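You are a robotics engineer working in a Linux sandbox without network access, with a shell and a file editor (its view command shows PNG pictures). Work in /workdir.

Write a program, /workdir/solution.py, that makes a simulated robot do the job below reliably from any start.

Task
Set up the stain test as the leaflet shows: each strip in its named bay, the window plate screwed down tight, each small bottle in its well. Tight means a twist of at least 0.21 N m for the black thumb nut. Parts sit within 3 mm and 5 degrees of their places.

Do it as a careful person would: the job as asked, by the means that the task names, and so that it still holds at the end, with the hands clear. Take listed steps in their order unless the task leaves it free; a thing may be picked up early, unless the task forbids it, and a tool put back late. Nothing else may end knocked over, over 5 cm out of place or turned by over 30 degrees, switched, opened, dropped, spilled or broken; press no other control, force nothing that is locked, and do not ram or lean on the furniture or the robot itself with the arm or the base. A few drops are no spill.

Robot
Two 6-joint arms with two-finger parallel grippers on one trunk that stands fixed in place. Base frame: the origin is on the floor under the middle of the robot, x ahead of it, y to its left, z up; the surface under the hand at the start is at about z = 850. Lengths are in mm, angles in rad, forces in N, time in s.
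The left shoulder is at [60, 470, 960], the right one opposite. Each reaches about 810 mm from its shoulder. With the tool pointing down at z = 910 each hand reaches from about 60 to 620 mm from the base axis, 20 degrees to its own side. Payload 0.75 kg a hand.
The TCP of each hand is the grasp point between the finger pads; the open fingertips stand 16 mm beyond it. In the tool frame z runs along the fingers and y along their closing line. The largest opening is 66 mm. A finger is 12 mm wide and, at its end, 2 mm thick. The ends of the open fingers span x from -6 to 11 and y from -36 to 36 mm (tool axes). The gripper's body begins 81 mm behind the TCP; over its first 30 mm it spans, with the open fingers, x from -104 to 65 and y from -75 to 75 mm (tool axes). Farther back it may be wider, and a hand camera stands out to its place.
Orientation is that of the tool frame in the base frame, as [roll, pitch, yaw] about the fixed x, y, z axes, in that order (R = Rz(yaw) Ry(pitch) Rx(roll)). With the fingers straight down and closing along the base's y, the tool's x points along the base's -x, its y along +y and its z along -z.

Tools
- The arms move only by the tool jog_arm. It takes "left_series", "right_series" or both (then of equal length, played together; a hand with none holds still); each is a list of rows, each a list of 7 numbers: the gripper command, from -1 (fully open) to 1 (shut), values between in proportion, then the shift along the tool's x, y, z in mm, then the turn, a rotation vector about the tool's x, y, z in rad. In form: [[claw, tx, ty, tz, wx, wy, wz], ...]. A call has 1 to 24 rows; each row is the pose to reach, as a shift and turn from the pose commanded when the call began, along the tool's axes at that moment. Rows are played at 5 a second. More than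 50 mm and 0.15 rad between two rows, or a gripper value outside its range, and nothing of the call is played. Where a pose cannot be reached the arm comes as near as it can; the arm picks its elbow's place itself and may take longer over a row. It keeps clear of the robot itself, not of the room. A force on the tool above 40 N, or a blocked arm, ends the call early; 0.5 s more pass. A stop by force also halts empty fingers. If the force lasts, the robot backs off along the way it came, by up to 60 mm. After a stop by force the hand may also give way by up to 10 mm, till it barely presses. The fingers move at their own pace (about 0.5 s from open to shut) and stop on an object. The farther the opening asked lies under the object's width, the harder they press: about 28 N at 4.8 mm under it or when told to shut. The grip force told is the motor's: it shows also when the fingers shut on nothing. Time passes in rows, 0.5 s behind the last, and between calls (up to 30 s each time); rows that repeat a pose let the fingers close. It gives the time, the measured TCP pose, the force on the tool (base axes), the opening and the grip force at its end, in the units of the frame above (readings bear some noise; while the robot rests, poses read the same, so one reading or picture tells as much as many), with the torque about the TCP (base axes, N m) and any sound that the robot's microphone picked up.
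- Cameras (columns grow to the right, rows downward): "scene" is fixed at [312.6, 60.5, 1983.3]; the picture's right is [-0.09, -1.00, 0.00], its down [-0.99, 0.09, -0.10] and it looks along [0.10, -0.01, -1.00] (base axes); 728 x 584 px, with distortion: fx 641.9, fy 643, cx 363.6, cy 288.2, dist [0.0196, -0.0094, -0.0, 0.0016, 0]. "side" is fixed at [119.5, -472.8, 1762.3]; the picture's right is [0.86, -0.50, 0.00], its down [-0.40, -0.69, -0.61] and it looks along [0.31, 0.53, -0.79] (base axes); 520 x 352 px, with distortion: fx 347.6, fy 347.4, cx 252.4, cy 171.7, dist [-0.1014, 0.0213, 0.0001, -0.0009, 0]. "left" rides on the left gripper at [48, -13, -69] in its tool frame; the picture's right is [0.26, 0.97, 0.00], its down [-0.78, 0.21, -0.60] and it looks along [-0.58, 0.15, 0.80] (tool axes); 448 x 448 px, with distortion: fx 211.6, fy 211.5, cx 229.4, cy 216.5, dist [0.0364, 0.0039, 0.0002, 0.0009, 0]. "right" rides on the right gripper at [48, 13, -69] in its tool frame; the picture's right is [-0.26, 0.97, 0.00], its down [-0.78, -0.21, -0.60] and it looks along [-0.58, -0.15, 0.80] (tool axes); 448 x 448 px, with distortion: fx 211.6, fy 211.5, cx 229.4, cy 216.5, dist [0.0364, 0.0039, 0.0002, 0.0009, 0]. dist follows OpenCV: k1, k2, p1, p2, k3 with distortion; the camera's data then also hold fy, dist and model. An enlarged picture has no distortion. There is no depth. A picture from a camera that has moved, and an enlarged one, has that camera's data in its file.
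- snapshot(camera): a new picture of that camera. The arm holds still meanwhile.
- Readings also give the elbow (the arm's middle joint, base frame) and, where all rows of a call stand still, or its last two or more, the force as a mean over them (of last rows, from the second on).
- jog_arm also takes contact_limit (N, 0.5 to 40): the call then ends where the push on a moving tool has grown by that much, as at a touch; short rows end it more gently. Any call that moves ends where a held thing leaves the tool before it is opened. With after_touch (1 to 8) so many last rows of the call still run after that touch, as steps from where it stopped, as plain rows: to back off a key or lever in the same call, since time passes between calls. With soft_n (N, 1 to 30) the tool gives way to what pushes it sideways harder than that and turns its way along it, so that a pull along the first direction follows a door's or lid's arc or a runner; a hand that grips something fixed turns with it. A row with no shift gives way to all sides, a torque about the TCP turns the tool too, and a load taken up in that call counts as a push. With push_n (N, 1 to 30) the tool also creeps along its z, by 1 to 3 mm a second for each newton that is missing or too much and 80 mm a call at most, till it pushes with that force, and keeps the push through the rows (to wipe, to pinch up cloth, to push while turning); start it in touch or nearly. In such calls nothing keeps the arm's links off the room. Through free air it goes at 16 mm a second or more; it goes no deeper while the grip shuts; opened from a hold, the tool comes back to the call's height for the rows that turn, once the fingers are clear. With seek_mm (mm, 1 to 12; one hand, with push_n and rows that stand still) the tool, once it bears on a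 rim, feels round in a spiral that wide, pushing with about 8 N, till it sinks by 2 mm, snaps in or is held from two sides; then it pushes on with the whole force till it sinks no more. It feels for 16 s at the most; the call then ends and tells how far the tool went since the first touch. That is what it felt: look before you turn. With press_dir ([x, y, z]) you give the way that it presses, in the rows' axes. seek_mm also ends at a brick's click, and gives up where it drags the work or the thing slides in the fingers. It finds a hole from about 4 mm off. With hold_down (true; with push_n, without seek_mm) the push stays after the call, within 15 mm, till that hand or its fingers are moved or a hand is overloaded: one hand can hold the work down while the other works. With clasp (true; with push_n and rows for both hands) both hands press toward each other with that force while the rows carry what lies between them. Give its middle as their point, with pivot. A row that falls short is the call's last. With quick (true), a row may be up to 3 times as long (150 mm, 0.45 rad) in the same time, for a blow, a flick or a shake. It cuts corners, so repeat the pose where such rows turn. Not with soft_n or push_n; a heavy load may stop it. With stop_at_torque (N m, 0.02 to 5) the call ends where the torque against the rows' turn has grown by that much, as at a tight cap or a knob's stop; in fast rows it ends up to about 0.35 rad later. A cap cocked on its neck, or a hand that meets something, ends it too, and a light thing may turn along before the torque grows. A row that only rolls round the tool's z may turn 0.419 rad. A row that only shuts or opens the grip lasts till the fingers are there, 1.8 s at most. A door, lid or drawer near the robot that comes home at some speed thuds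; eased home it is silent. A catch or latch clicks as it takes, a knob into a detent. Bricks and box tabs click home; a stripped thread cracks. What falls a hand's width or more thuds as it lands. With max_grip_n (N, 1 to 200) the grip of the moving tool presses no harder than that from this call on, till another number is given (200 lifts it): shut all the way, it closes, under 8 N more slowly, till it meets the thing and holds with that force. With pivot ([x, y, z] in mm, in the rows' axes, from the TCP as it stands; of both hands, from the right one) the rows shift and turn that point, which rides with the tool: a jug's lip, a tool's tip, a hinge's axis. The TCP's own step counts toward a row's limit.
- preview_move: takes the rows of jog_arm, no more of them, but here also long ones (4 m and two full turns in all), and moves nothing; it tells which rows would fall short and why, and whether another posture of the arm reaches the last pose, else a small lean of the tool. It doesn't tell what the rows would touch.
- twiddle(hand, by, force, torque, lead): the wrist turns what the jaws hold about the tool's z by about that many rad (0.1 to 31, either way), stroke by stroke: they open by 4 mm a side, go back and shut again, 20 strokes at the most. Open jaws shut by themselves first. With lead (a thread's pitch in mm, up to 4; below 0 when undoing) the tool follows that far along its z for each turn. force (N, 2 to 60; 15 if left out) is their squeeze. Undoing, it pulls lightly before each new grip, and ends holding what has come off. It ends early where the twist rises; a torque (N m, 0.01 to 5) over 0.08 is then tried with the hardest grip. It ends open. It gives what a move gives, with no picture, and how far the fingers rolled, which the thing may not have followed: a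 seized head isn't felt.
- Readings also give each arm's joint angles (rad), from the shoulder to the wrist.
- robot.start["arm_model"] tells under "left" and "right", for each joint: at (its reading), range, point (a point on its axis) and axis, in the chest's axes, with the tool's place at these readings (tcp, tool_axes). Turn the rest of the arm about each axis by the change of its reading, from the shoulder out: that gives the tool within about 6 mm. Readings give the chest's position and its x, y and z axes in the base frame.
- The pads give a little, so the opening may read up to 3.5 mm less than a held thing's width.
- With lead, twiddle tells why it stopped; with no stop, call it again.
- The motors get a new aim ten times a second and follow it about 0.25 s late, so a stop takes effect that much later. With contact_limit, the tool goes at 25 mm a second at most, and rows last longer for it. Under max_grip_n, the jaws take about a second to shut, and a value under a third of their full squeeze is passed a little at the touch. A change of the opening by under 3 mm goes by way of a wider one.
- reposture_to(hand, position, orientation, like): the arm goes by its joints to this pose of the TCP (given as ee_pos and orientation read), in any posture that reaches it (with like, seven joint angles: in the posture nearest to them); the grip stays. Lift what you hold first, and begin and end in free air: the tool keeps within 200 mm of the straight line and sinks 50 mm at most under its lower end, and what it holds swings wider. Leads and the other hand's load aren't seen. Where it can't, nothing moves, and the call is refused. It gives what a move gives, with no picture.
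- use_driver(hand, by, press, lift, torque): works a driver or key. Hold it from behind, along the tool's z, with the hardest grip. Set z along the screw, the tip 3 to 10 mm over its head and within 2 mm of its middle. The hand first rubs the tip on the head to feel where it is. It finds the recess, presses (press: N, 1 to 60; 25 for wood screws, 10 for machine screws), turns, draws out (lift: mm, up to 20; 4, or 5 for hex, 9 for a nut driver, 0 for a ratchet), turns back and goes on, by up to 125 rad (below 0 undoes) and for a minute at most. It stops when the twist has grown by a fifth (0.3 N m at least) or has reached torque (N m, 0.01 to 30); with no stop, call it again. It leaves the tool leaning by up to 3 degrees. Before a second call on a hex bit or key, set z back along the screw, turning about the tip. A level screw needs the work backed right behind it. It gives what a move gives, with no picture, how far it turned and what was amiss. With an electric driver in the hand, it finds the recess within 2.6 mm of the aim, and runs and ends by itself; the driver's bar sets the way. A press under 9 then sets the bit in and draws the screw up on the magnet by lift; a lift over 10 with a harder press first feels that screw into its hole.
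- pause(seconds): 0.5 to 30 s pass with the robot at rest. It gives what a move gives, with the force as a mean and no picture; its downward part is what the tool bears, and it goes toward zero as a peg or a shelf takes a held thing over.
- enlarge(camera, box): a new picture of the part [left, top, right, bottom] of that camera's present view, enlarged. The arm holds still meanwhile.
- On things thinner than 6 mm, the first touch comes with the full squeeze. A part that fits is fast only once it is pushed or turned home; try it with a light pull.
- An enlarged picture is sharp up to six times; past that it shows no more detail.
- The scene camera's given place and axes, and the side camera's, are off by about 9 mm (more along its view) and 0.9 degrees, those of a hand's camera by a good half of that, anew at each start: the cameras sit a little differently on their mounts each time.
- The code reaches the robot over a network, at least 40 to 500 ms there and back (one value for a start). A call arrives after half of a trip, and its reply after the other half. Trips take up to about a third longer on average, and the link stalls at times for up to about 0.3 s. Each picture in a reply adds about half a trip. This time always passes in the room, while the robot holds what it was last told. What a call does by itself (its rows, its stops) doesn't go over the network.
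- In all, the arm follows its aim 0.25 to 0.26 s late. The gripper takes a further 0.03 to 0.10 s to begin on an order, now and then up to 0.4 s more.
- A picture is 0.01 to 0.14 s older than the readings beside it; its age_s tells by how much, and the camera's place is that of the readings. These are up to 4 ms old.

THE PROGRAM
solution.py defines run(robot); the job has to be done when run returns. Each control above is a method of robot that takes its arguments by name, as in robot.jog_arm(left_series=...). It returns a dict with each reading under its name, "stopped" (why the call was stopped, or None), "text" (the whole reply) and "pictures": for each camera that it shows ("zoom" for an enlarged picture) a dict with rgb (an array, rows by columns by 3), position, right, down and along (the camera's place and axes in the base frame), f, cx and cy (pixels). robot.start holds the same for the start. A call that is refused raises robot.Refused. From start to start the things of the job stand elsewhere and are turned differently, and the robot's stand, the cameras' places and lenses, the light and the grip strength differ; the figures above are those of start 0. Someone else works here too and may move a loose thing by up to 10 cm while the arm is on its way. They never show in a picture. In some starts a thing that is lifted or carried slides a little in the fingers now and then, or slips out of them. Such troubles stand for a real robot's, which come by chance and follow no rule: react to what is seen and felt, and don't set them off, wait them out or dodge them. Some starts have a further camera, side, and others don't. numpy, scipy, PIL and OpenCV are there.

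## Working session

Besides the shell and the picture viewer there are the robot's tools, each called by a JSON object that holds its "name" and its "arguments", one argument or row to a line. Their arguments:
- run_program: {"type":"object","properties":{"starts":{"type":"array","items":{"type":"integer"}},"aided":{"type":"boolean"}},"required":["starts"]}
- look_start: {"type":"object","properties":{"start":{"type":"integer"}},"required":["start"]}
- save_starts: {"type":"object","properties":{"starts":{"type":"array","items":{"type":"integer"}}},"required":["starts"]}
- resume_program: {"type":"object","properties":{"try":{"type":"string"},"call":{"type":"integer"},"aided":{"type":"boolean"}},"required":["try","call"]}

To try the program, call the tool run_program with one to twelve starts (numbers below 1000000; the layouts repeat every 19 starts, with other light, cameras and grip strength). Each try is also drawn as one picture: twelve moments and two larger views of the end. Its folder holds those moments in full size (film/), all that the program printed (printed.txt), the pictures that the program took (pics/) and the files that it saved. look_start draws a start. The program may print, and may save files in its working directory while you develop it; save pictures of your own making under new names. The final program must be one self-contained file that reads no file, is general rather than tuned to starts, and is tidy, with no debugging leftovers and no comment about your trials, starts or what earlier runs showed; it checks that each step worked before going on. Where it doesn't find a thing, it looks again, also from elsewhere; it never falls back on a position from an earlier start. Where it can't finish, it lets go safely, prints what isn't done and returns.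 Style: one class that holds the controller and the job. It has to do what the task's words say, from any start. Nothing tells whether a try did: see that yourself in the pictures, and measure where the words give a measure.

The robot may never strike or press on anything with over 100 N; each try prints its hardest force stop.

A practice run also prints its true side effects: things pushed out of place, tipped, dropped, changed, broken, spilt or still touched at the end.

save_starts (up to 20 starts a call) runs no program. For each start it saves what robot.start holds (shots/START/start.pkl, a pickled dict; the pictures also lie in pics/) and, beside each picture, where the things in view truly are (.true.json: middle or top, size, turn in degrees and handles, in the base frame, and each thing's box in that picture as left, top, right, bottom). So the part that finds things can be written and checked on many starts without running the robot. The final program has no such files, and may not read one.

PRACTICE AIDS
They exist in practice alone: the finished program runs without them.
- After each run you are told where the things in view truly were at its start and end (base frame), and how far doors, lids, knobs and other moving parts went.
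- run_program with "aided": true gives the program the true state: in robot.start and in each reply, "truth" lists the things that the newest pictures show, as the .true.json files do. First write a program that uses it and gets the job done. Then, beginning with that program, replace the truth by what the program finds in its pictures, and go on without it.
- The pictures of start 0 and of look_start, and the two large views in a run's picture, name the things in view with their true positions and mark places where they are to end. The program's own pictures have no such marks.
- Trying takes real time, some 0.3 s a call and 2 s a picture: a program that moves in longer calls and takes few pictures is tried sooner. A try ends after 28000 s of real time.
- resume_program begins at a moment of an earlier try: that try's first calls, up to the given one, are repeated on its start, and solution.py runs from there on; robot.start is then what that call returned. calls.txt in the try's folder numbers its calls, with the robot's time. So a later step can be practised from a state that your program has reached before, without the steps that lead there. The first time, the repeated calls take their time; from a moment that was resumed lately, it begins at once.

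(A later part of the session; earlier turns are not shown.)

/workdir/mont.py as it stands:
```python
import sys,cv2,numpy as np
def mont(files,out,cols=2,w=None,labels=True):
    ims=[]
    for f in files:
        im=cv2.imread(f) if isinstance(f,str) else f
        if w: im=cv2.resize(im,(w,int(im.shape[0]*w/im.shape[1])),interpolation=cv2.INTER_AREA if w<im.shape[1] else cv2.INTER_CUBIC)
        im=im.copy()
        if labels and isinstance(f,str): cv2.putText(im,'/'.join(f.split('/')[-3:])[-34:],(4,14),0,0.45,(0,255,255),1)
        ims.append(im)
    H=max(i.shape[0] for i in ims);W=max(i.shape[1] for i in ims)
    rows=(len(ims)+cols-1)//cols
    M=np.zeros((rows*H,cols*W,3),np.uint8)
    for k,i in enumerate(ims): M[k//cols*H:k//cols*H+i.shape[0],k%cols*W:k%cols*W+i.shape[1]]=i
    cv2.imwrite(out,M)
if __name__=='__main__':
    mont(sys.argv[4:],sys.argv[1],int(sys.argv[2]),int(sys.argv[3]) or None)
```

{"name": "run_program", "arguments": {
  "starts": [0,8,9,17],
  "aided": true
}}

```text
start 0: the program ran to its end; ended at 121 s after 97 calls; force stops 0; side effects: none; picture: runs/004_start0/film.png
truly, at the start (base frame, mm): plastic test strip middle [580.0, 422.0, 862.0], turned -124.0 degrees; pine test strip middle [407.0, 451.0, 862.0], turned -84.0 degrees; composite test strip middle [389.0, 341.0, 862.0], turned 129.0 degrees; window plate middle [342.0, 65.0, 868.0], turned -83.0 degrees; small ketchup bottle middle [468.0, -279.0, 920.0], turned -46.0 degrees; small mustard bottle middle [354.0, -303.0, 920.0], turned -33.0 degrees; black thumb nut middle [388.0, -165.0, 859.0], turned 173.0 degrees; black thumb nut middle [632.0, -309.0, 859.0], turned -60.0 degrees; plate rest middle [342.0, 65.0, 857.0], turned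 -83.0 degrees; stain test plank middle [510.0, 40.0, 894.0], turned -90.0 degrees
truly, at the end (base frame, mm): plastic test strip middle [580.0, 422.0, 862.0], turned -124.0 degrees; pine test strip middle [407.0, 451.0, 862.0], turned -84.0 degrees; composite test strip middle [389.0, 341.0, 862.0], turned 129.0 degrees; window plate middle [342.0, 65.0, 868.0], turned -83.0 degrees; small ketchup bottle middle [468.0, -279.0, 920.0], turned -46.0 degrees; small mustard bottle middle [354.0, -303.0, 920.0], turned -33.0 degrees; black thumb nut middle [388.0, -165.0, 859.0], turned 173.0 degrees; black thumb nut middle [632.0, -309.0, 859.0], turned -60.0 degrees; plate rest middle [342.0, 65.0, 857.0], turned -83.0 degrees

start 8: the program ran to its end; ended at 113 s after 97 calls; force stops 0; side effects: none; picture: runs/004_start8/film.png
truly, at the start (base frame, mm): plastic test strip middle [498.0, 303.0, 862.0], turned -157.0 degrees; pine test strip middle [338.0, 350.0, 862.0], turned -12.0 degrees; composite test strip middle [289.0, 212.0, 862.0], turned 83.0 degrees; window plate middle [304.0, 20.0, 868.0], turned -92.0 degrees; small ketchup bottle middle [478.0, -285.0, 920.0], turned -122.0 degrees; small mustard bottle middle [379.0, -322.0, 920.0], turned 166.0 degrees; black thumb nut middle [331.0, -184.0, 859.0], turned 139.0 degrees; black thumb nut middle [390.0, -415.0, 859.0], turned 140.0 degrees; plate rest middle [304.0, 20.0, 857.0], turned -92.0 degrees; stain test plank middle [460.0, -10.0, 894.0], turned -90.0 degrees; stain test leaflet middle [670.0, 16.0, 983.0], turned -90.0 degrees
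truly, at the end (base frame, mm): plastic test strip middle [498.0, 303.0, 862.0], turned -157.0 degrees; pine test strip middle [338.0, 350.0, 862.0], turned -12.0 degrees; composite test strip middle [289.0, 212.0, 862.0], turned 83.0 degrees; window plate middle [304.0, 20.0, 868.0], turned -92.0 degrees; small ketchup bottle middle [478.0, -285.0, 920.0], turned -122.0 degrees; small mustard bottle middle [379.0, -322.0, 920.0], turned 166.0 degrees; black thumb nut middle [331.0, -184.0, 859.0], turned 139.0 degrees; black thumb nut middle [390.0, -415.0, 859.0], turned 140.0 degrees; plate rest middle [304.0, 20.0, 857.0], turned -92.0 degrees

start 9: the program ran to its end; ended at 121 s after 97 calls; force stops 0; side effects: none; picture: runs/004_start9/film.png
truly, at the start (base frame, mm): plastic test strip middle [640.0, 206.0, 862.0], turned -87.0 degrees; pine test strip middle [492.0, 272.0, 862.0], turned -39.0 degrees; composite test strip middle [405.0, 95.0, 862.0], turned 72.0 degrees; window plate middle [408.0, -125.0, 868.0], turned -85.0 degrees; small ketchup bottle middle [521.0, -390.0, 920.0], turned 111.0 degrees; small mustard bottle middle [602.0, -495.0, 920.0], turned 79.0 degrees; black thumb nut middle [588.0, -427.0, 859.0], turned 65.0 degrees; black thumb nut middle [385.0, -349.0, 859.0], turned -175.0 degrees; plate rest middle [408.0, -125.0, 857.0], turned -85.0 degrees; stain test plank middle [560.0, -110.0, 894.0], turned -90.0 degrees
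truly, at the end (base frame, mm): plastic test strip middle [640.0, 206.0, 862.0], turned -87.0 degrees; pine test strip middle [492.0, 272.0, 862.0], turned -39.0 degrees; composite test strip middle [405.0, 95.0, 862.0], turned 72.0 degrees; window plate middle [408.0, -125.0, 868.0], turned -85.0 degrees; small ketchup bottle middle [521.0, -390.0, 920.0], turned 111.0 degrees; small mustard bottle middle [602.0, -495.0, 920.0], turned 79.0 degrees; black thumb nut middle [588.0, -427.0, 859.0], turned 65.0 degrees; black thumb nut middle [385.0, -349.0, 859.0], turned -175.0 degrees; plate rest middle [408.0, -125.0, 857.0], turned -85.0 degrees

start 17: the program ran to its end; ended at 130 s after 97 calls; force stops 0; side effects: none; picture: runs/004_start17/film.png
truly, at the start (base frame, mm): plastic test strip middle [681.0, 258.0, 862.0], turned -107.0 degrees; pine test strip middle [627.0, 386.0, 862.0], turned 95.0 degrees; composite test strip middle [415.0, 332.0, 862.0], turned 92.0 degrees; window plate middle [340.0, 20.0, 868.0], turned -96.0 degrees; small ketchup bottle middle [518.0, -471.0, 920.0], turned -172.0 degrees; small mustard bottle middle [453.0, -357.0, 920.0], turned 32.0 degrees; black thumb nut middle [394.0, -195.0, 859.0], turned 54.0 degrees; black thumb nut middle [533.0, -332.0, 859.0], turned -69.0 degrees; plate rest middle [340.0, 20.0, 857.0], turned -96.0 degrees; stain test plank middle [510.0, -10.0, 894.0], turned -90.0 degrees
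truly, at the end (base frame, mm): plastic test strip middle [681.0, 258.0, 862.0], turned -107.0 degrees; pine test strip middle [627.0, 386.0, 862.0], turned 95.0 degrees; composite test strip middle [415.0, 332.0, 862.0], turned 92.0 degrees; window plate middle [340.0, 20.0, 868.0], turned -96.0 degrees; small ketchup bottle middle [518.0, -471.0, 920.0], turned -172.0 degrees; small mustard bottle middle [453.0, -357.0, 920.0], turned 32.0 degrees; black thumb nut middle [394.0, -195.0, 859.0], turned 54.0 degrees; black thumb nut middle [533.0, -332.0, 859.0], turned -69.0 degrees; plate rest middle [340.0, 20.0, 857.0], turned -96.0 degrees
```

```bash
cd /workdir; ls runs; head -5 runs/00[4-7]*/printed.txt
```

```text
002_start9
003_start8
004_start0
004_start17
004_start8
004_start9
==> runs/004_start0/printed.txt <==

==> runs/004_start17/printed.txt <==

==> runs/004_start8/printed.txt <==

==> runs/004_start9/printed.txt <==
```

```bash
cd /workdir; R=runs/004_start8; ls $R/pics/*.png | xargs -n1 basename | tr '\n' ' '; python3 mont.py v/a.png 3 520 $R/pics/0{03,17,18,19,21,22,23,26,27}_*.png; python3 mont.py v/b.png 4 380 $(ls runs/004_start9/pics/*_left.png | sed -n 2,7p) $(ls runs/004_start17/pics/*_right.png | sed -n 2,7p)
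```

```text
000_left.png 000_right.png 000_scene.png 000_side.png 004_scene.png 005_zoom.png 006_zoom.png 007_zoom.png 008_zoom.png 009_zoom.png 010_zoom.png 011_zoom.png 012_zoom.png 013_zoom.png 014_zoom.png 015_zoom.png 016_zoom.png 017_zoom.png 018_zoom.png 019_zoom.png 020_zoom.png 021_zoom.png 022_zoom.png 023_zoom.png 024_zoom.png 025_zoom.png 026_zoom.png 027_zoom.png 028_zoom.png 032_left.png 035_left.png 037_left.png 040_left.png 042_left.png 044_left.png 047_left.png 049_left.png 052_left.png 054_left.png 057_left.png 059_left.png 061_left.png 064_left.png 066_left.png 069_left.png 075_right.png 078_right.png 080_right.png 082_right.png 085_right.png 087_right.png 089_right.png 092_right.png 094_right.png 096_right.png 099_right.png 101_right.png 104_right.png 106_right.png 109_right.png 111_right.png [ WARN:0@0.038] global loadsave.cpp:275 findDecoder imread_('runs/004_start8/pics/003_*.png'): can't open/read file: check file path/integrity
Traceback (most recent call last):
  File "/workdir/mont.py", line 16, in <module>
    mont(sys.argv[4:],sys.argv[1],int(sys.argv[2]),int(sys.argv[3]) or None)
    ~~~~^^^^^^^^^^^^^^^^^^^^^^^^^^^^^^^^^^^^^^^^^^^^^^^^^^^^^^^^^^^^^^^^^^^^
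  File "/workdir/mont.py", line 6, in mont
    if w: im=cv2.resize(im,(w,int(im.shape[0]*w/im.shape[1])),interpolation=cv2.INTER_AREA if w<im.shape[1] else cv2.INTER_CUBIC)
                                  ^^^^^^^^
AttributeError: 'NoneType' object has no attribute 'shape'
```

View /workdir/v/a.png

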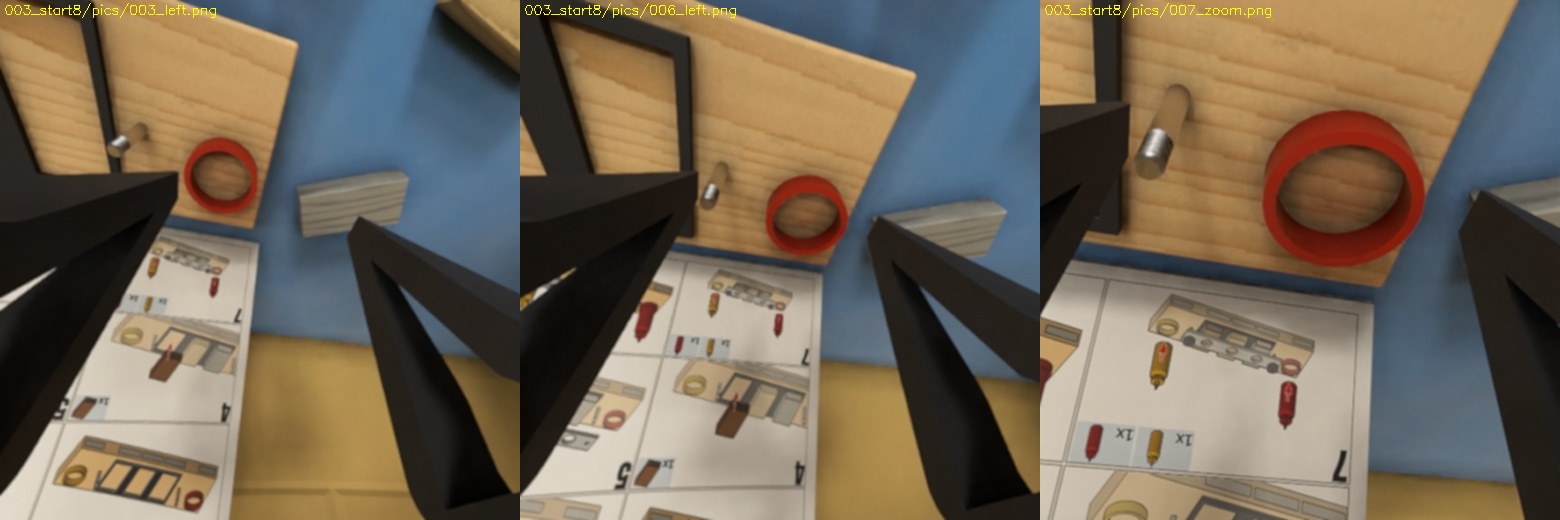

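View /workdir/v/b.png

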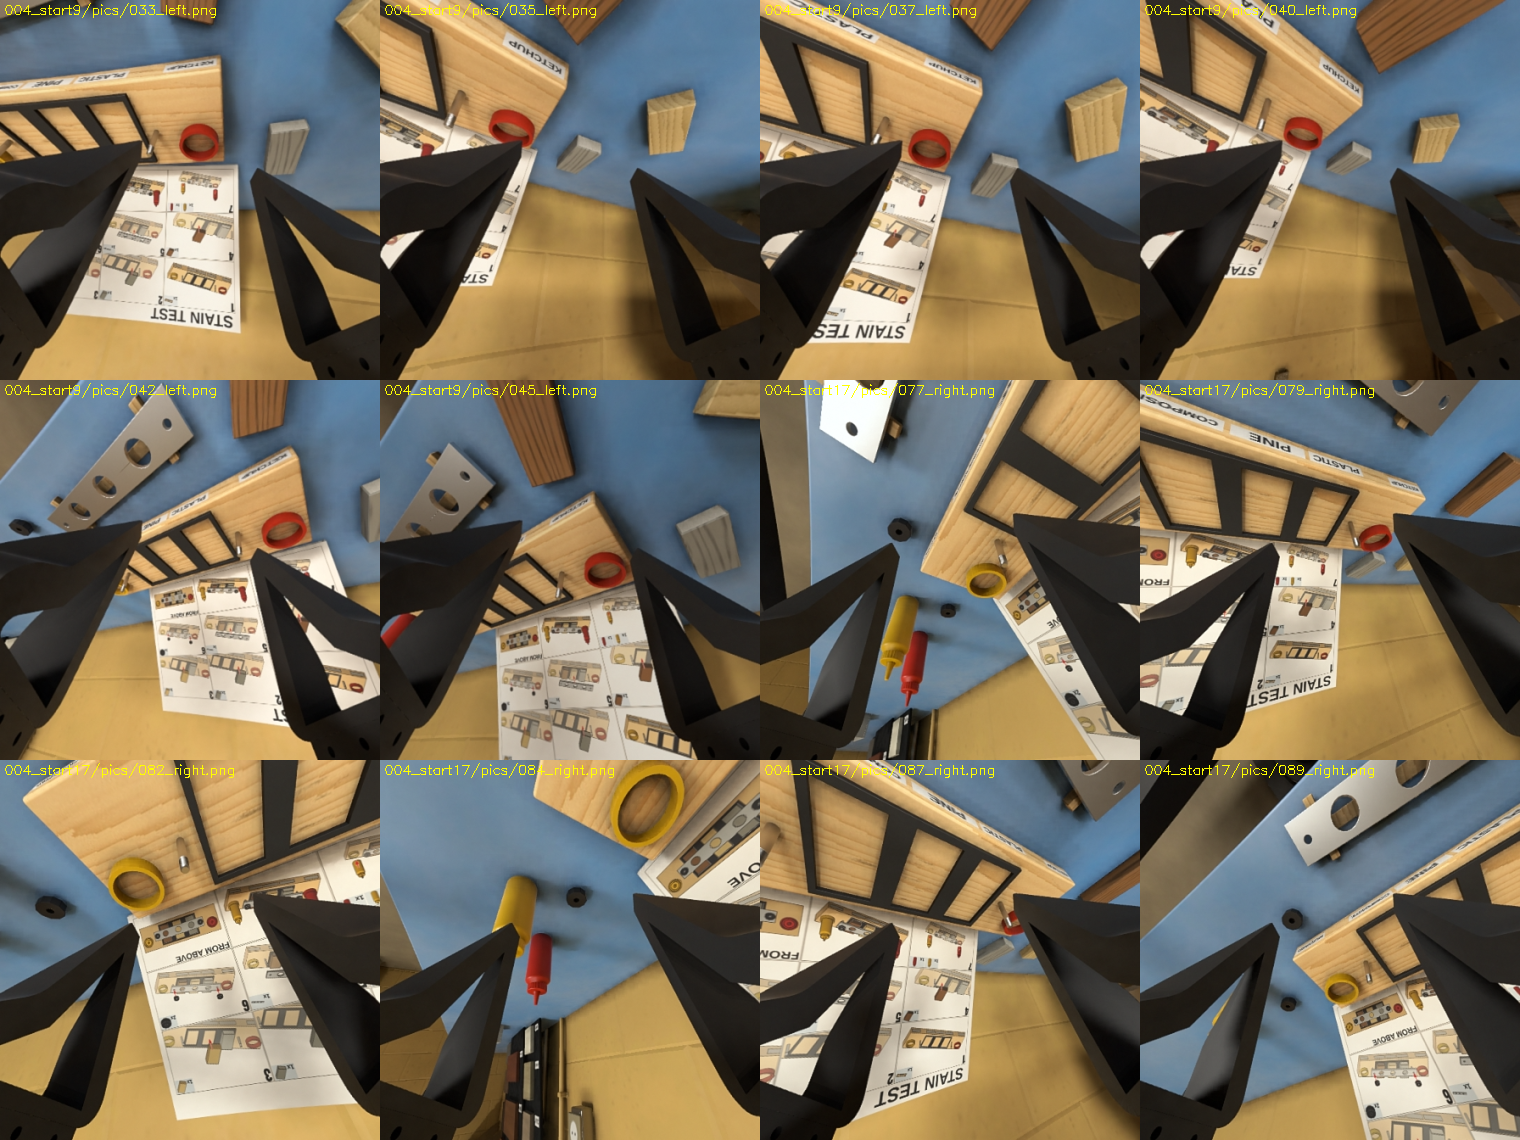

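```bash
cd /workdir; R=runs/004_start8; python3 mont.py v/a.png 3 520 $R/pics/0{04,06,08,18,20,22,27,15,16}_*.png
```

```text
(no output)
```

View /workdir/v/a.png

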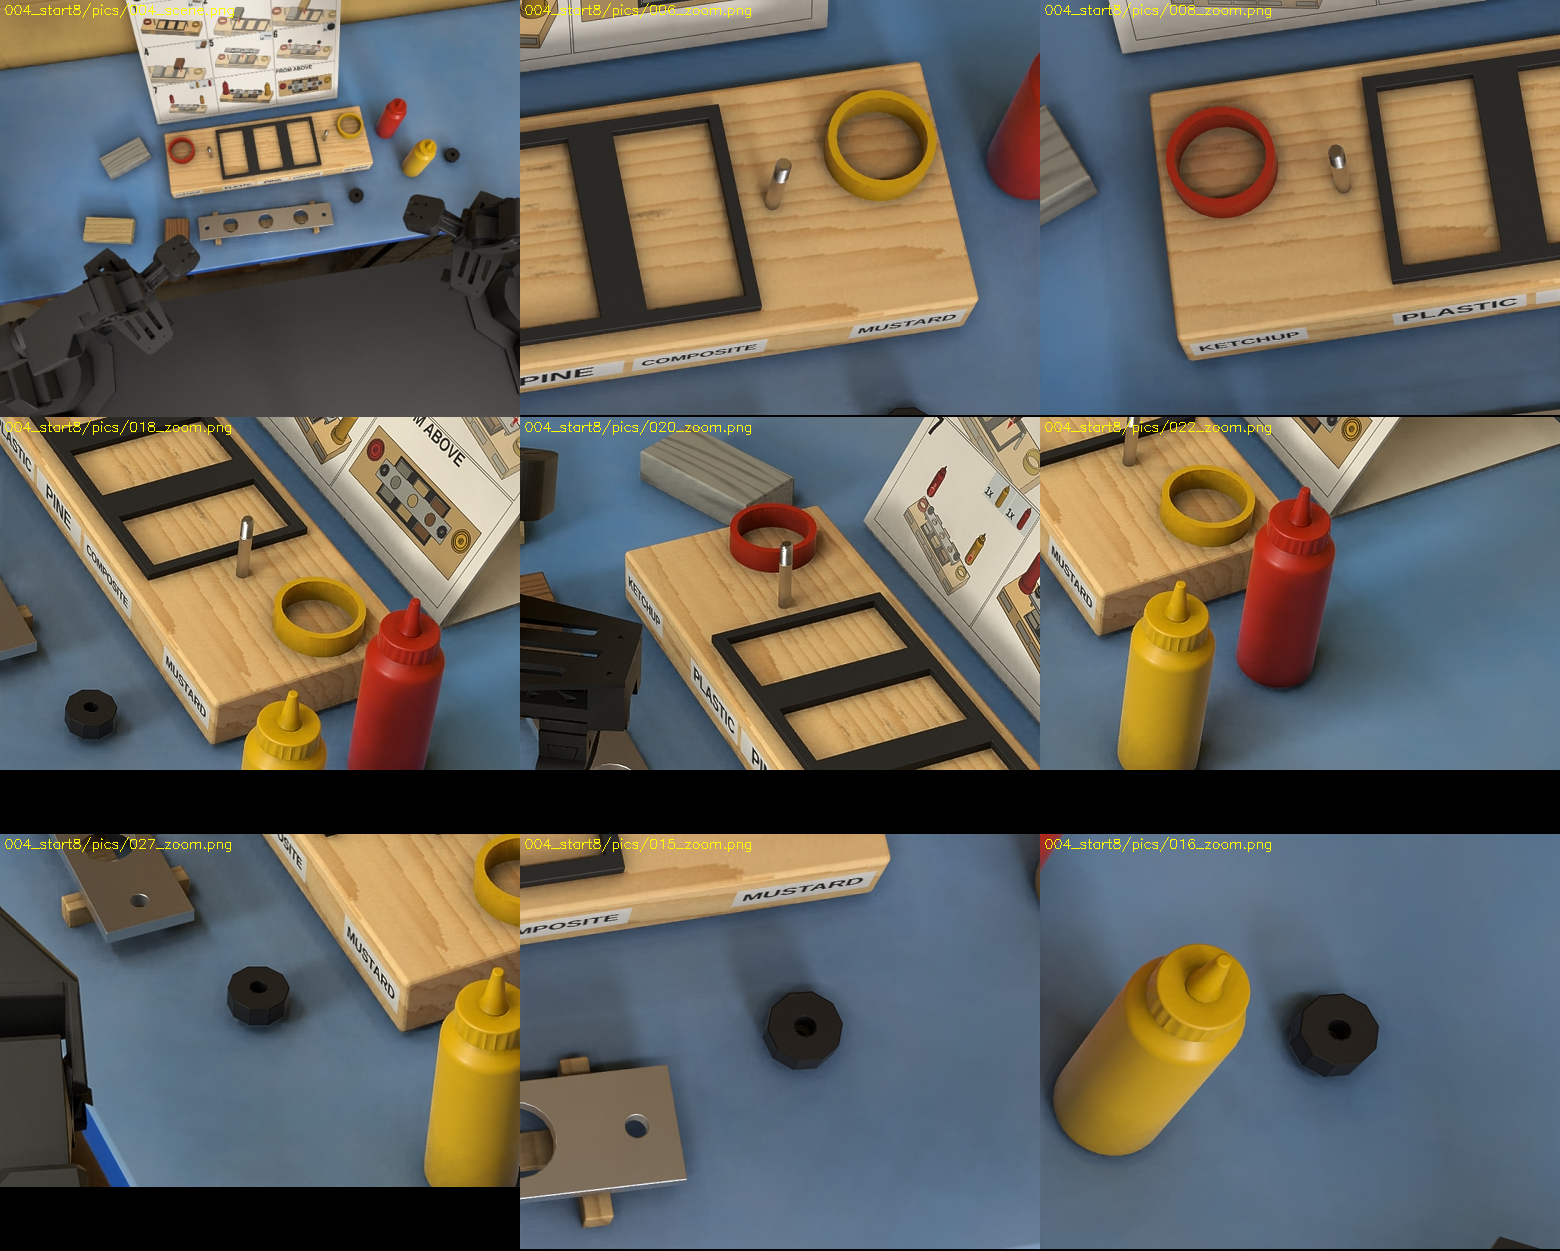

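```bash
cd /workdir; cat > t0.py <<'E'
import json,numpy as np
np.set_printoptions(precision=1,suppress=True)
def bp(f,uv,z):
    c=json.load(open(f)); d=np.array(c['along'])+np.array(c['right'])*(uv[0]-c['cx'])/c['f']+np.array(c['down'])*(uv[1]-c['cy'])/c['f']
    p=np.array(c['position']); return (p+d*(z-p[2])/d[2])[:2]
f='runs/002_start9/pics/006_zoom.json'
for n,uv,z in [('pl back-left',(191,30),888),('pl front-left',(101,317),888),('frame out BL',(425,101),894),('frame out FL',(358,346),894),('bay1 BL',(435,119),894),('bay1 BR',(550,144),894),('bay1 FL',(378,331),894),('bay1 FR',(493,358),894),('bay2 BL',(602,155),894),('ring l',(164,131),906),('ring r',(294,131),906),('ring t',(229,71),906),('ring il',(175,131),906),('ring ir',(283,131),906),('stud top',(343,179),938),('stud base',(353,216),888)]: print(n,bp(f,uv,z))
f='runs/002_start9/pics/007_zoom.json'
for n,uv,z in [('pl back-r',(1340-728,208),888),('pl front-r',(1283-728,507),888),('frame BR',(1085-728,171),894),('frame FR',(1031-728,420),894),('ring c',(1247-728,282),906),('stud top',(1107-728,273),938)]: print(n,bp(f,uv,z))
f='runs/002_start9/pics/008_zoom.json'
for n,uv in [('c1',(47,184)),('c2',(26,297)),('c3',(705,276)),('c4',(692,390)),('h1l',(63,246)),('h1r',(87,246)),('h2',(659,327)),('w1l',(154,262)),('w1r',(229,262)),('w2',(366,286)),('w3',(541,311))]: print(n,bp(f,uv,872))
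for n,uv in [('r1',(124,178)),('r2',(153,182)),('r3',(96,333)),('r4',(587,402)),('r5',(616,406))]: print(n,bp(f,uv,864))
E
python3 t0.py
```

```text
pl back-left [623.6 114.6]
pl front-left [485.7 114. ]
frame out BL [613.3   3.7]
frame out FL [497.8   2.1]
bay1 BL [606.1  -2.8]
bay1 BR [606.7 -54.5]
bay1 FL [506.3  -4.4]
bay1 FR [506.3 -55.2]
bay2 BL [607.2 -77.8]
ring l [568.4 107.4]
ring r [581.7  52.8]
ring t [602.  88.]
ring il [569.5 102.8]
ring ir [580.6  57.4]
stud top [554.5  19.7]
stud base [556.1  21.1]
pl back-r [ 626.5 -321.1]
pl front-r [ 489.9 -322.7]
frame BR [ 614.5 -210.1]
frame FR [ 499.9 -211.7]
ring c [ 577.4 -287.2]
stud top [ 556.2 -228.1]
c1 [415.6  22.6]
c2 [366.5  17.6]
c3 [ 443.4 -258.1]
c4 [ 394.8 -263. ]
h1l [391.3   8.5]
h1r [393.7  -1.4]
h2 [ 417.5 -244. ]
w1l [393.8 -30.7]
w1r [401.4 -61.5]
w2 [ 405.2 -120.3]
w3 [ 412.3 -194.3]
r1 [427.7  -7.2]
r2 [428.9 -19.8]
r3 [360.  -13.9]
r4 [ 380.8 -221.8]
r5 [ 382.1 -234. ]
```

```bash
mkdir -p /workdir/src; cd /workdir; cat > src/a_geom.py <<'E'
from itertools import product
from types import SimpleNamespace as Record

import cv2
import numpy as np
from numpy.linalg import inv, norm
from scipy import ndimage
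from scipy.spatial import ConvexHull
from scipy.spatial.transform import Rotation

# ---------------------------------------------------------------- rigid motions

DEG = np.pi / 180
UP = np.array([0.0, 0.0, 1.0])


def frame(R=None, p=None):
    T = np.eye(4)
    if R is not None:
        T[:3, :3] = R
    if p is not None:
        T[:3, 3] = p
    return T


def rot(v):
    return cv2.Rodrigues(np.asarray(v, float))[0]


def rot_log(R):
    return Rotation.from_matrix(R).as_rotvec()


def rot_z(a):
    c, s = np.cos(a), np.sin(a)
    return np.array([[c, -s, 0], [s, c, 0], [0, 0, 1.0]])


def rot_y(a):
    c, s = np.cos(a), np.sin(a)
    return np.array([[c, 0, s], [0, 1.0, 0], [-s, 0, c]])


def skew(v):
    return np.array([[0, -v[2], v[1]], [v[2], 0, -v[0]], [-v[1], v[0], 0.0]])


def wrap(a, period=2 * np.pi):
    return (a + period / 2) % period - period / 2


def unit(v):
    v = np.asarray(v, float)
    return v / np.maximum(norm(v, axis=-1, keepdims=True), 1e-9)


def apply(T, points):
    return np.asarray(points, float) @ T[:3, :3].T + T[:3, 3]


def flat(x, y, z, yaw=0.0):
    """A level pose."""
    return frame(rot_z(yaw), [x, y, z])


def yaw_of(T):
    return np.arctan2(T[1, 0] - T[0, 1], T[0, 0] + T[1, 1])


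def tilt_of(T):
    return np.arccos(np.clip(T[2, 2], -1, 1))


def shifted(T, d):
    return frame(T[:3, :3], T[:3, 3] + d)


def motion(twist, centre):
    """The rigid motion that turns by twist[3:] about centre and shifts by twist[:3]."""
    R = rot(twist[3:])
    return frame(R, centre + twist[:3] - R @ centre)


def twist_of(D, centre):
    return np.r_[apply(D, centre) - centre, rot_log(D[:3, :3])]


def gap(A, B):
    """Shift and turn, in the common frame, that take pose A to pose B."""
    return np.r_[B[:3, 3] - A[:3, 3], rot_log(B[:3, :3] @ A[:3, :3].T)]


def blend(A, B, s):
    return motion(gap(A, B) * s, A[:3, 3]) @ A


def move_twist(source, target):
    """Matrix that restates a small twist about the point source as one about the point target."""
    M = np.eye(6)
    M[:3, 3:] = -skew(target - source)
    return M


def spread(mm, deg):
    """Covariance of a twist from standard deviations (one number or three each)."""
    return np.diag(np.r_[np.broadcast_to(mm, 3), np.broadcast_to(deg, 3) * DEG] ** 2.0)


def turned(cov, R):
    M = np.kron(np.eye(2), R)
    return M @ cov @ M.T

E
cat > src/b_shape.py <<'E'
# ---------------------------------------------------------------- shapes of the things

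COLOURS = dict(table=(88, 118, 152), wood=(215, 170, 112), black=(42, 41, 40), finger=(36, 34, 33),
               red=(165, 36, 26), yellow=(200, 158, 24), plastic=(140, 136, 124), pine=(205, 172, 108),
               composite=(135, 84, 48), metal=(150, 142, 134), steel=(160, 135, 105), paper=(228, 220, 208))
MATERIALS = list(COLOURS)


def box_outline(x, y, size_x, size_y):
    return np.array([x, y]) + np.array([[-1, -1], [1, -1], [1, 1], [-1, 1]]) * [size_x / 2, size_y / 2]


def round_outline(x, y, radius, n=32):
    a = 2 * np.pi * np.arange(n) / n
    return np.c_[x + radius * np.cos(a), y + radius * np.sin(a)]


def prism_planes(outline, z0, z1):
    side = unit(np.roll(outline, -1, 0) - outline)
    n = np.c_[side[:, 1], -side[:, 0]]
    walls = np.c_[n, np.zeros(len(n)), -(n * outline).sum(1)]
    return np.vstack([walls, [0, 0, 1, -z1], [0, 0, -1, z0]])


def edge_rows(a, b, outward, cone, radius, step):
    """Samples along an edge: point, tangent, outward direction, cosine of its normal cone, rounding."""
    n = max(1, int(round(norm(b - a) / step)))
    points = a + (b - a) * ((np.arange(n) + 0.5) / n)[:, None]
    return np.c_[points, np.tile(np.r_[unit(b - a), unit(outward), cone, radius], (n, 1))]


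def prism_edges(outline, z0, z1, bevel, step, hole=False, top_only=False):
    """Edge samples of a prism, or of a hole through one; an outline of many corners stands for a circle."""
    count, sign, rows = len(outline), -1 if hole else 1, []
    centre, circle = outline.mean(0), count > 12
    for a, b in zip(outline, np.roll(outline, -1, 0)):
        along = unit(b - a)
        out = sign * np.array([along[1], -along[0]])
        bulge = norm(a - centre) - norm((a + b) / 2 - centre) if circle else 0
        inset = out * (bevel - sign * bulge)
        for z, up in [(z1 - bevel, 1)] + ([] if top_only else [(z0 + bevel, -1)]):
            rows.append(edge_rows(np.r_[a - inset, z], np.r_[b - inset, z], np.r_[out, up],
                                  -0.5 if top_only else 0.7, bevel, step))
    if hole or top_only or z1 - z0 < 7:
        return np.vstack(rows)
    if circle:
        uprights = [(centre, out, 0.7071, norm(outline[0] - centre)) for out in round_outline(0, 0, 1, 4)]
    else:
        half = np.cos(np.pi / count)
        outs = unit(unit(outline - np.roll(outline, 1, 0)) + unit(outline - np.roll(outline, -1, 0)))
        uprights = [(c - out * bevel / half, out, half, bevel) for c, out in zip(outline, outs)]
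    rows += [edge_rows(np.r_[c, z0 + bevel + 1], np.r_[c, z1 - bevel - 1], np.r_[out, 0], cone, radius, step)
             for c, out, cone, radius in uprights]
    return np.vstack(rows)


def prism(material, outline, z0, z1, holes=(), bevel=0.0, step=3.0, top_only=False, use_edges=True):
    edges = [prism_edges(outline, z0, z1, bevel, step, False, top_only)]
    edges += [prism_edges(h, z0, z1, 0.0, step, True, top_only) for h in holes]
    coarse = lambda o: o[::2] if len(o) > 12 else o
    corners = np.vstack([np.c_[outline, np.full(len(outline), z)] for z in (z0, z1)])
    return solid(material, prism_planes(coarse(outline), z0, z1), corners,
                 np.vstack(edges) if use_edges else np.zeros((0, 11)),
                 [prism_planes(coarse(h), z0 - 1, z1 + 1) for h in holes])


def solid(material, planes, corners, edges, holes=()):
    centre = (corners.min(0) + corners.max(0)) / 2
    return Record(material=MATERIALS.index(material), planes=planes, holes=holes, edges=edges, corners=corners,
                  centre=centre, radius=norm(corners - centre, axis=1).max())


def hull(material, corners, edges=np.zeros((0, 11))):
    corners = np.asarray(corners, float)
    return solid(material, np.unique(ConvexHull(corners).equations.round(5), axis=0), corners, edges)

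E
cat > src/c_vision.py <<'E'
# ---------------------------------------------------------------- fitting shapes to pictures


def make_view(picture):
    """A pinhole view of a picture; pose takes camera axes (right, down, along) to the base frame."""
    rgb, f = np.ascontiguousarray(picture["rgb"]), float(picture["f"])
    cx, cy = float(picture["cx"]), float(picture["cy"])
    if picture.get("dist") is not None:
        K = np.array([[f, 0, cx], [0, picture.get("fy", f), cy], [0, 0, 1]])
        maps = cv2.initUndistortRectifyMap(K, np.asarray(picture["dist"], float), None,
                                           np.array([[f, 0, cx], [0, f, cy], [0, 0, 1]]), rgb.shape[1::-1], cv2.CV_32F)
        rgb = cv2.remap(rgb, *maps, cv2.INTER_CUBIC, borderMode=cv2.BORDER_REPLICATE)
    axes = np.array([picture["right"], picture["down"], picture["along"]], float).T
    u, _, vt = np.linalg.svd(axes)
    return Record(rgb=rgb, smooth=cv2.GaussianBlur(rgb.astype(np.float32), (0, 0), 0.8), f=f,
                  centre=np.array([cx, cy]), size=np.array(rgb.shape[1::-1]), pose=frame(u @ vt, picture["position"]))


def project(view, points):
    local = apply(inv(view.pose), points)
    return view.centre + view.f * local[..., :2] / np.maximum(local[..., 2:], 1e-3), local[..., 2]


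def rays(view, pixels):
    xy = (np.asarray(pixels, float) - view.centre) / view.f
    return unit(np.concatenate([xy, np.ones_like(xy[..., :1])], -1)) @ view.pose[:3, :3].T


def on_level(view, pixels, z):
    d, origin = rays(view, pixels), view.pose[:3, 3]
    return origin + d * (z - origin[2]) / np.minimum(d[..., 2:], -1e-3)


def in_view(view, pixels, margin=0):
    return ((pixels >= margin) & (pixels <= view.size - 1 - margin)).all(-1)


def sample(image, pixels):
    pixels = np.asarray(pixels, np.float32)
    grid = pixels.reshape(len(pixels), -1, 2)
    values = cv2.remap(image, grid, None, cv2.INTER_LINEAR, borderMode=cv2.BORDER_REPLICATE)
    return values.reshape(pixels.shape[:-1] + image.shape[2:])


def span_inside(planes, origin, directions):
    """Where rays enter and leave a convex body."""
    rate = directions @ planes[:, :3].T
    t = -(planes[:, :3] @ origin + planes[:, 3]) / np.where(np.abs(rate) < 1e-9, 1e-9, rate)
    entering = rate <= -1e-9
    return np.where(entering, t, -np.inf).max(1), np.where(entering, np.inf, t).min(1)


def cast(bodies, origin, directions):
    """First hit of each ray among bodies (pairs of shape and pose): distance, material and body number."""
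    depth = np.full(len(directions), np.inf)
    material, owner = np.zeros(len(directions), int), np.full(len(directions), -1)
    for number, (shape, pose) in enumerate(bodies):
        o, d = apply(inv(pose), origin), directions @ pose[:3, :3]
        for part in shape:
            to = part.centre - o
            near = np.flatnonzero(to @ to - np.maximum(d @ to, 0) ** 2 < part.radius ** 2)
            enter, leave = span_inside(part.planes, o, d[near])
            for hole in part.holes:
                start, end = span_inside(hole, o, d[near])
                enter = np.where((start <= enter) & (enter < end), end, enter)
            hit = (enter < leave) & (enter > 0) & (enter < depth[near])
            depth[near[hit]], material[near[hit]], owner[near[hit]] = enter[hit], part.material, number
    return depth, material, owner


def contrast_table():
    """For each pair of materials the change of colour that marks their border (zero: no usable border)."""
    table = np.zeros((len(MATERIALS), len(MATERIALS), 3))
    for (i, a), (j, b) in product(enumerate(MATERIALS), repeat=2):
        ca, cb = np.array(COLOURS[a], float), np.array(COLOURS[b], float)
        dark = [m in ("black", "finger") for m in (a, b)]
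        if i == j or all(dark) or "steel" in (a, b):
            continue
        if any(dark):
            table[i, j] = unit(ca - cb)
        elif norm(unit(ca) - unit(cb)) > 0.13:
            table[i, j] = 1.6 * unit(unit(ca) - unit(cb))
    return table


CONTRAST = contrast_table()
METAL, FINGER, STEEL = (MATERIALS.index(m) for m in ("metal", "finger", "steel"))


def outline_samples(view, bodies, others, limit=700):
    """The points of the bodies' outlines that the view shows, each with its normal and colour change."""
    origin, rows, kinds = view.pose[:3, 3], [], []
    for number, (shape, pose) in enumerate(bodies):
        R = pose[:3, :3]
        for part in shape:
            e = part.edges
            rows.append(np.c_[apply(pose, e[:, :3]), e[:, 3:6] @ R.T, e[:, 6:9] @ R.T, e[:, 9:], np.arange(len(e))])
            kinds += [(number, part.material)] * len(e)
    e, kinds = np.vstack(rows), np.array(kinds)
    sight = e[:, :3] - origin
    across = np.cross(e[:, 3:6], unit(sight))
    normal = unit(across)
    facing = (normal * e[:, 6:9]).sum(1)
    crease = e[:, 9] < 0
    sideways = e[:, 6:9] - np.outer(np.ones(len(e)), bodies[0][1][:3, 2]) * (e[:, 6:9] @ bodies[0][1][:3, 2])[:, None]
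    normal *= np.sign(np.where(crease, (normal * sideways).sum(1), facing))[:, None]
    distance = norm(sight, axis=1)
    lean = np.clip(e[:, 10] / np.maximum(distance * norm(across, axis=1), 1e-6), 0, 0.9)[:, None]
    inward = unit(sight - e[:, 3:6] * (sight * e[:, 3:6]).sum(1)[:, None])
    normal = normal * np.sqrt(1 - lean ** 2) - inward * lean
    points = e[:, :3] + normal * e[:, 10:11]
    pixels, depth = project(view, points)
    keep = np.flatnonzero((np.abs(facing) > e[:, 9]) & (depth > 15) & in_view(view, pixels, 4)
                          & (norm(across, axis=1) > 0.25))
    keep = keep[np.linspace(0, len(keep) - 1, min(len(keep), 2 * limit)).astype(int)]
    points, normal, kinds, distance = points[keep], normal[keep], kinds[keep], distance[keep]
    side = np.maximum(0.6 + 0.5 * np.minimum(e[keep, 10], 2), 2.0 * distance / view.f)[:, None] * normal
    everything, n = list(bodies) + list(others), len(points)
    probes = np.vstack([points - side, points + side, points + 2.5 * side, points - 2.0 * side])
    reach, material, owner = cast(everything, origin, unit(probes - origin))
    inner, outer = material[:n], material[n:2 * n]
    metal = (inner == METAL) | (outer == METAL)
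    colour = CONTRAST[inner, outer]
    good = (owner[:n] == kinds[:, 0]) & (inner == kinds[:, 1]) & (reach[:n] > distance - 25)
    good &= (norm(colour, axis=1) > 0) | (metal & (outer != STEEL))
    good &= (reach[n:2 * n] > distance - 6) & (material[2 * n:3 * n] == outer) & (material[3 * n:] == inner)
    good &= (outer != FINGER) | (inner == FINGER)
    good = np.flatnonzero(good)
    good = good[np.linspace(0, len(good) - 1, min(len(good), limit)).astype(int)]
    return Record(points=points[good], normals=normal[good], colour=colour[good], metal=metal[good],
                  index=keep[good])


def image_normals(view, points, normals):
    pixels, depth = project(view, points)
    n = normals @ view.pose[:3, :3]
    return pixels, unit(n[:, :2]), view.f / np.maximum(depth * norm(n[:, :2], axis=1), 1e-3)


def edge_response(change, samples):
    """How well changes of colour (samples by places by 3) fit the border expected at each sample."""
    return np.where(samples.metal[:, None], 0.8 * norm(change, axis=-1), np.einsum("nkc,nc->nk", change, samples.colour))


def find_edges(view, samples, D, reach):
    """Distance in pixels from each sample, moved by D, to its edge in the picture, and that edge's strength."""
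    points, normals = apply(D, samples.points), samples.normals @ D[:3, :3].T
    pixels, across, scale = image_normals(view, points, normals)
    steps = np.arange(-int(reach) - 3, int(reach) + 4)
    line = pixels[:, None] + steps[None, :, None] * across[:, None]
    beside = 1.2 * across[:, None, ::-1] * [1, -1]
    profile = sum(sample(view.smooth, line + k * beside) for k in (-1, 0, 1)) / 3
    response = edge_response((profile[:, :-2] - profile[:, 2:]) / 2, samples)
    left, mid, right = response[:, :-2], response[:, 1:-1], response[:, 2:]
    offsets = steps[2:-2]
    merit = np.where((mid >= left) & (mid > right), np.sqrt(np.maximum(mid, 0)), 0) * np.exp(-0.7 * (offsets / reach) ** 2)
    rows, best = np.arange(len(points)), merit.argmax(1)
    l, m, r = left[rows, best], mid[rows, best], right[rows, best]
    offset = offsets[best] + np.clip(0.5 * (l - r) / np.minimum(l - 2 * m + r, -1e-6), -0.5, 0.5)
    strength = np.where((merit[rows, best] > 0) & in_view(view, pixels, 3), m, 0)
    return offset, strength, points, normals * scale[:, None]


def best_shifts(view, samples, reach, count):
    """The picture shifts, up to reach pixels, at which the outline meets the most edges."""
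    pick = np.linspace(0, len(samples.points) - 1, min(len(samples.points), 220)).astype(int)
    few = Record(colour=samples.colour[pick], metal=samples.metal[pick])
    pixels, across, _ = image_normals(view, samples.points[pick], samples.normals[pick])
    step = max(1.5, reach / 16)
    soft = cv2.GaussianBlur(view.smooth, (0, 0), 0.7 * step)
    axis = np.arange(-int(reach / step), int(reach / step) + 1) * step
    shifts = np.stack(np.meshgrid(axis, axis), -1).reshape(-1, 2)
    at, probe = pixels[:, None] + shifts, 1.3 * step * across[:, None]
    response = edge_response(sample(soft, at - probe) - sample(soft, at + probe), few)
    score = (np.clip(response / 45, -0.3, 1) * in_view(view, at)).mean(0) - 0.04 * (shifts ** 2).sum(1) / reach ** 2
    score = score.reshape(len(axis), -1)
    peaks = np.flatnonzero(score == ndimage.maximum_filter(score, 5))
    return shifts[peaks[np.argsort(-score.ravel()[peaks])][:count]]


def refine(views, samples, twist, centre, prior, reaches):
    """Robust Gauss-Newton steps on the twist; returns it with the information that the edges gave."""
    information, found, total = np.zeros((6, 6)), 0.0, 0
    for reach in reaches:
        D = motion(twist, centre)
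        J, offset, strength = [], [], []
        for view, s in zip(views, samples):
            if len(s.points):
                o, m, points, normals = find_edges(view, s, D, reach)
                J.append(np.c_[normals, np.cross(points - centre - twist[:3], normals)])
                offset.append(o)
                strength.append(m)
        J, offset, strength = np.vstack(J), np.concatenate(offset), np.concatenate(strength)
        trust = np.clip((strength - 1.2) / 5, 0, 1) / (0.25 + len(J) / 60)
        step = np.zeros(6)
        for width in np.array([1.0, 0.6, 0.4, 0.3]) * max(reach, 2.5):
            weight = trust / (1 + ((offset - J @ step) / width) ** 2) ** 2 * min(1, (4 / reach) ** 2)
            information = J.T @ (J * weight[:, None])
            step = np.linalg.solve(information + prior, J.T @ (weight * offset) - prior @ twist)
        twist = twist + step
        found, total = ((strength > 2.0) / (1 + ((offset - J @ step) / 1.3) ** 4)).sum(), len(J)
    return Record(twist=twist, information=information, count=found, share=found / max(total, 1))


def fit(views, bodies, others, centre, cov, tries=3):
    """The rigid motion D of the bodies, about centre and within cov, that best explains the views.

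    share is the part of the expected outline that was found, information what the edges tell of the twist."""
    centre, prior = np.asarray(centre, float), inv(cov)
    moved = lambda D: [(shape, D @ pose) for shape, pose in bodies]

    def samples_at(twist):
        D, sets = motion(twist, centre), []
        for view in views:
            s = outline_samples(view, moved(D), others)
            s.points, s.normals = apply(inv(D), s.points), s.normals @ D[:3, :3]
            sets.append(s)
        return sets

    best = Record(twist=np.zeros(6), information=np.zeros((6, 6)), count=0.0, share=0.0, merit=-np.inf)
    first = samples_at(best.twist)
    view, s = max(zip(views, first), key=lambda pair: len(pair[1].points))
    if len(s.points) >= 8:
        middle = s.points.mean(0)
        J = view.f / project(view, middle)[1] * view.pose[:3, :2].T @ move_twist(centre, middle)[:3]
        seen = J @ cov @ J.T + 0.25 * np.eye(2)
        reach = float(np.clip(3 * np.sqrt(np.linalg.eigvalsh(seen)[-1]), 4, 0.3 * view.size[0]))
        for shift in best_shifts(view, s, reach, tries):
            twist = cov @ J.T @ np.linalg.solve(seen, shift)
            for reaches in ([min(12, 3 + reach / 3), min(8, 3 + reach / 6)], [6, 4], [3, 3]):
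                sets = samples_at(twist)
                if sum(len(s.points) for s in sets) < 8:
                    break
                result = refine(views, sets, twist, centre, prior, reaches)
                twist = result.twist
            else:
                result.merit = result.share * min(1, result.count / 30) - 0.004 * twist @ prior @ twist
                best = max(best, result, key=lambda r: r.merit)
                if best.merit > 0.8:
                    break
    best.D, best.cov = motion(best.twist, centre), inv(best.information + prior)
    return best

E
cat > dev.py <<'E'
import json,glob,pickle,os,time
import numpy as np
np.set_printoptions(precision=2,suppress=True,linewidth=200)
for _f in sorted(glob.glob('/workdir/src/[a-e]_*.py')): exec(compile(open(_f).read(),_f,'exec'))
from mont import mont
def loadpic(f):
    p=json.load(open(f[:-4]+'.json')); p['rgb']=cv2.imread(f)[...,::-1].copy(); return p
def loadview(f): return make_view(loadpic(f))
def draw(view,bodies,others=(),k=2,im=None):
    if im is None: im=cv2.resize(view.rgb[...,::-1],None,fx=k,fy=k,interpolation=cv2.INTER_CUBIC)
    s=outline_samples(view,bodies,others)
    if len(s.points):
        o,m,_,_=find_edges(view,s,np.eye(4),4)
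        for p,oo,mm in zip(project(view,s.points)[0],o,m):
            cv2.circle(im,tuple(int(v) for v in np.round(((p+.5)*k-.5)*16)),16,(0,255,0) if abs(oo)<1.3 and mm>2 else (0,0,255),-1,cv2.LINE_AA,4)
    return im
E
cat > t1.py <<'E'
from dev import *
G0=dict(H=38,LX=140,LY=440,bev=2,fh=6,FX=116,FY=216,BX=101.5,BY=51.5,P=75,rx=21,ry=185,ro=28.5,ri=23.5,rh=18,sy=126)
def plank(g):
    g=Record(**g)
    return [prism('wood',box_outline(0,0,g.LX,g.LY),0,g.H,bevel=g.bev,step=5.01),
      prism('black',box_outline(0,0,g.FX,g.FY),g.H,g.H+g.fh,[box_outline(0,y,g.BX,g.BY) for y in (g.P,0,-g.P)],step=3.01),
      prism('red',round_outline(g.rx,g.ry,g.ro),g.H,g.H+g.rh,[round_outline(g.rx,g.ry,g.ri)]),
      prism('yellow',round_outline(g.rx,-g.ry,g.ro),g.H,g.H+g.rh,[round_outline(g.rx,-g.ry,g.ri)])]+[prism('steel',round_outline(0,s*g.sy,4),g.H,88,use_edges=False) for s in (1,-1)]
if __name__=='__main__':
  ims=[]
  for st,xy in [(8,(460,-10)),(9,(560,-110)),(0,(510,40)),(17,(510,-10))]:
    fs=sorted(glob.glob(f'runs/004_start{st}/pics/*_zoom.png'))
    for k in (0,12):
        vs=[loadview(f) for f in fs[k:k+4]]
        B=[(plank(G0),flat(*xy,850))]
        t=time.time()
        r=fit(vs[:1],B,[],[*xy,890],spread(14,1.2))
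        B=[(B[0][0],r.D@B[0][1])]
        r2=fit(vs[1:],B,[],[*xy,890],spread(3,1))
        B=[(B[0][0],r2.D@B[0][1])]
        print(st,k,r.twist[:3],r.twist[3:]/DEG,r.share,r2.share,r2.count,time.time()-t)
        if st==8: ims+=[draw(vs[1],B,k=1),draw(vs[3],B,k=1)]
  mont(ims,'v/a.png',2)
E
python3 t1.py
```

```text
8 0 [ 4.38 -9.02 10.43] [ 0.38 -0.   -0.85] 0.9280053546085488 0.876348585973954 1496.8033848435134 0.536564826965332
8 12 [ 2.34 12.66  0.19] [-0.12  0.05  0.27] 0.920536641067649 0.8818470452428631 1640.2355041517253 0.23422908782958984
9 0 [-1.47  7.21 -4.8 ] [0.25 0.44 0.51] 0.9435867204432336 0.7627690965846229 1304.3351551597052 0.6678221225738525
9 12 [-3.8   1.16  3.44] [0.06 0.24 0.51] 0.9500539541847931 0.8880135118062125 1597.5363077393763 0.21283531188964844
0 0 [ 12.18 -17.15   0.06] [-0.44  0.33  0.4 ] 0.8841290731557498 0.7390229406225937 1259.2950908208995 0.2371196746826172
0 12 [-5.29 -5.91 -1.44] [-0.1   0.37  0.07] 0.9747735750199997 0.9179413485191211 1546.731172254719 0.2102816104888916
17 0 [2.29 2.76 0.12] [-0.16  0.12  0.62] 0.8423944058611479 0.7349533018412396 971.6082650341189 0.3623168468475342
17 12 [ 3.36  7.27 -2.82] [ 0.25  0.18 -0.04] 0.9186067892889284 0.8480578052189504 1540.0729742776139 0.23107481002807617
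```

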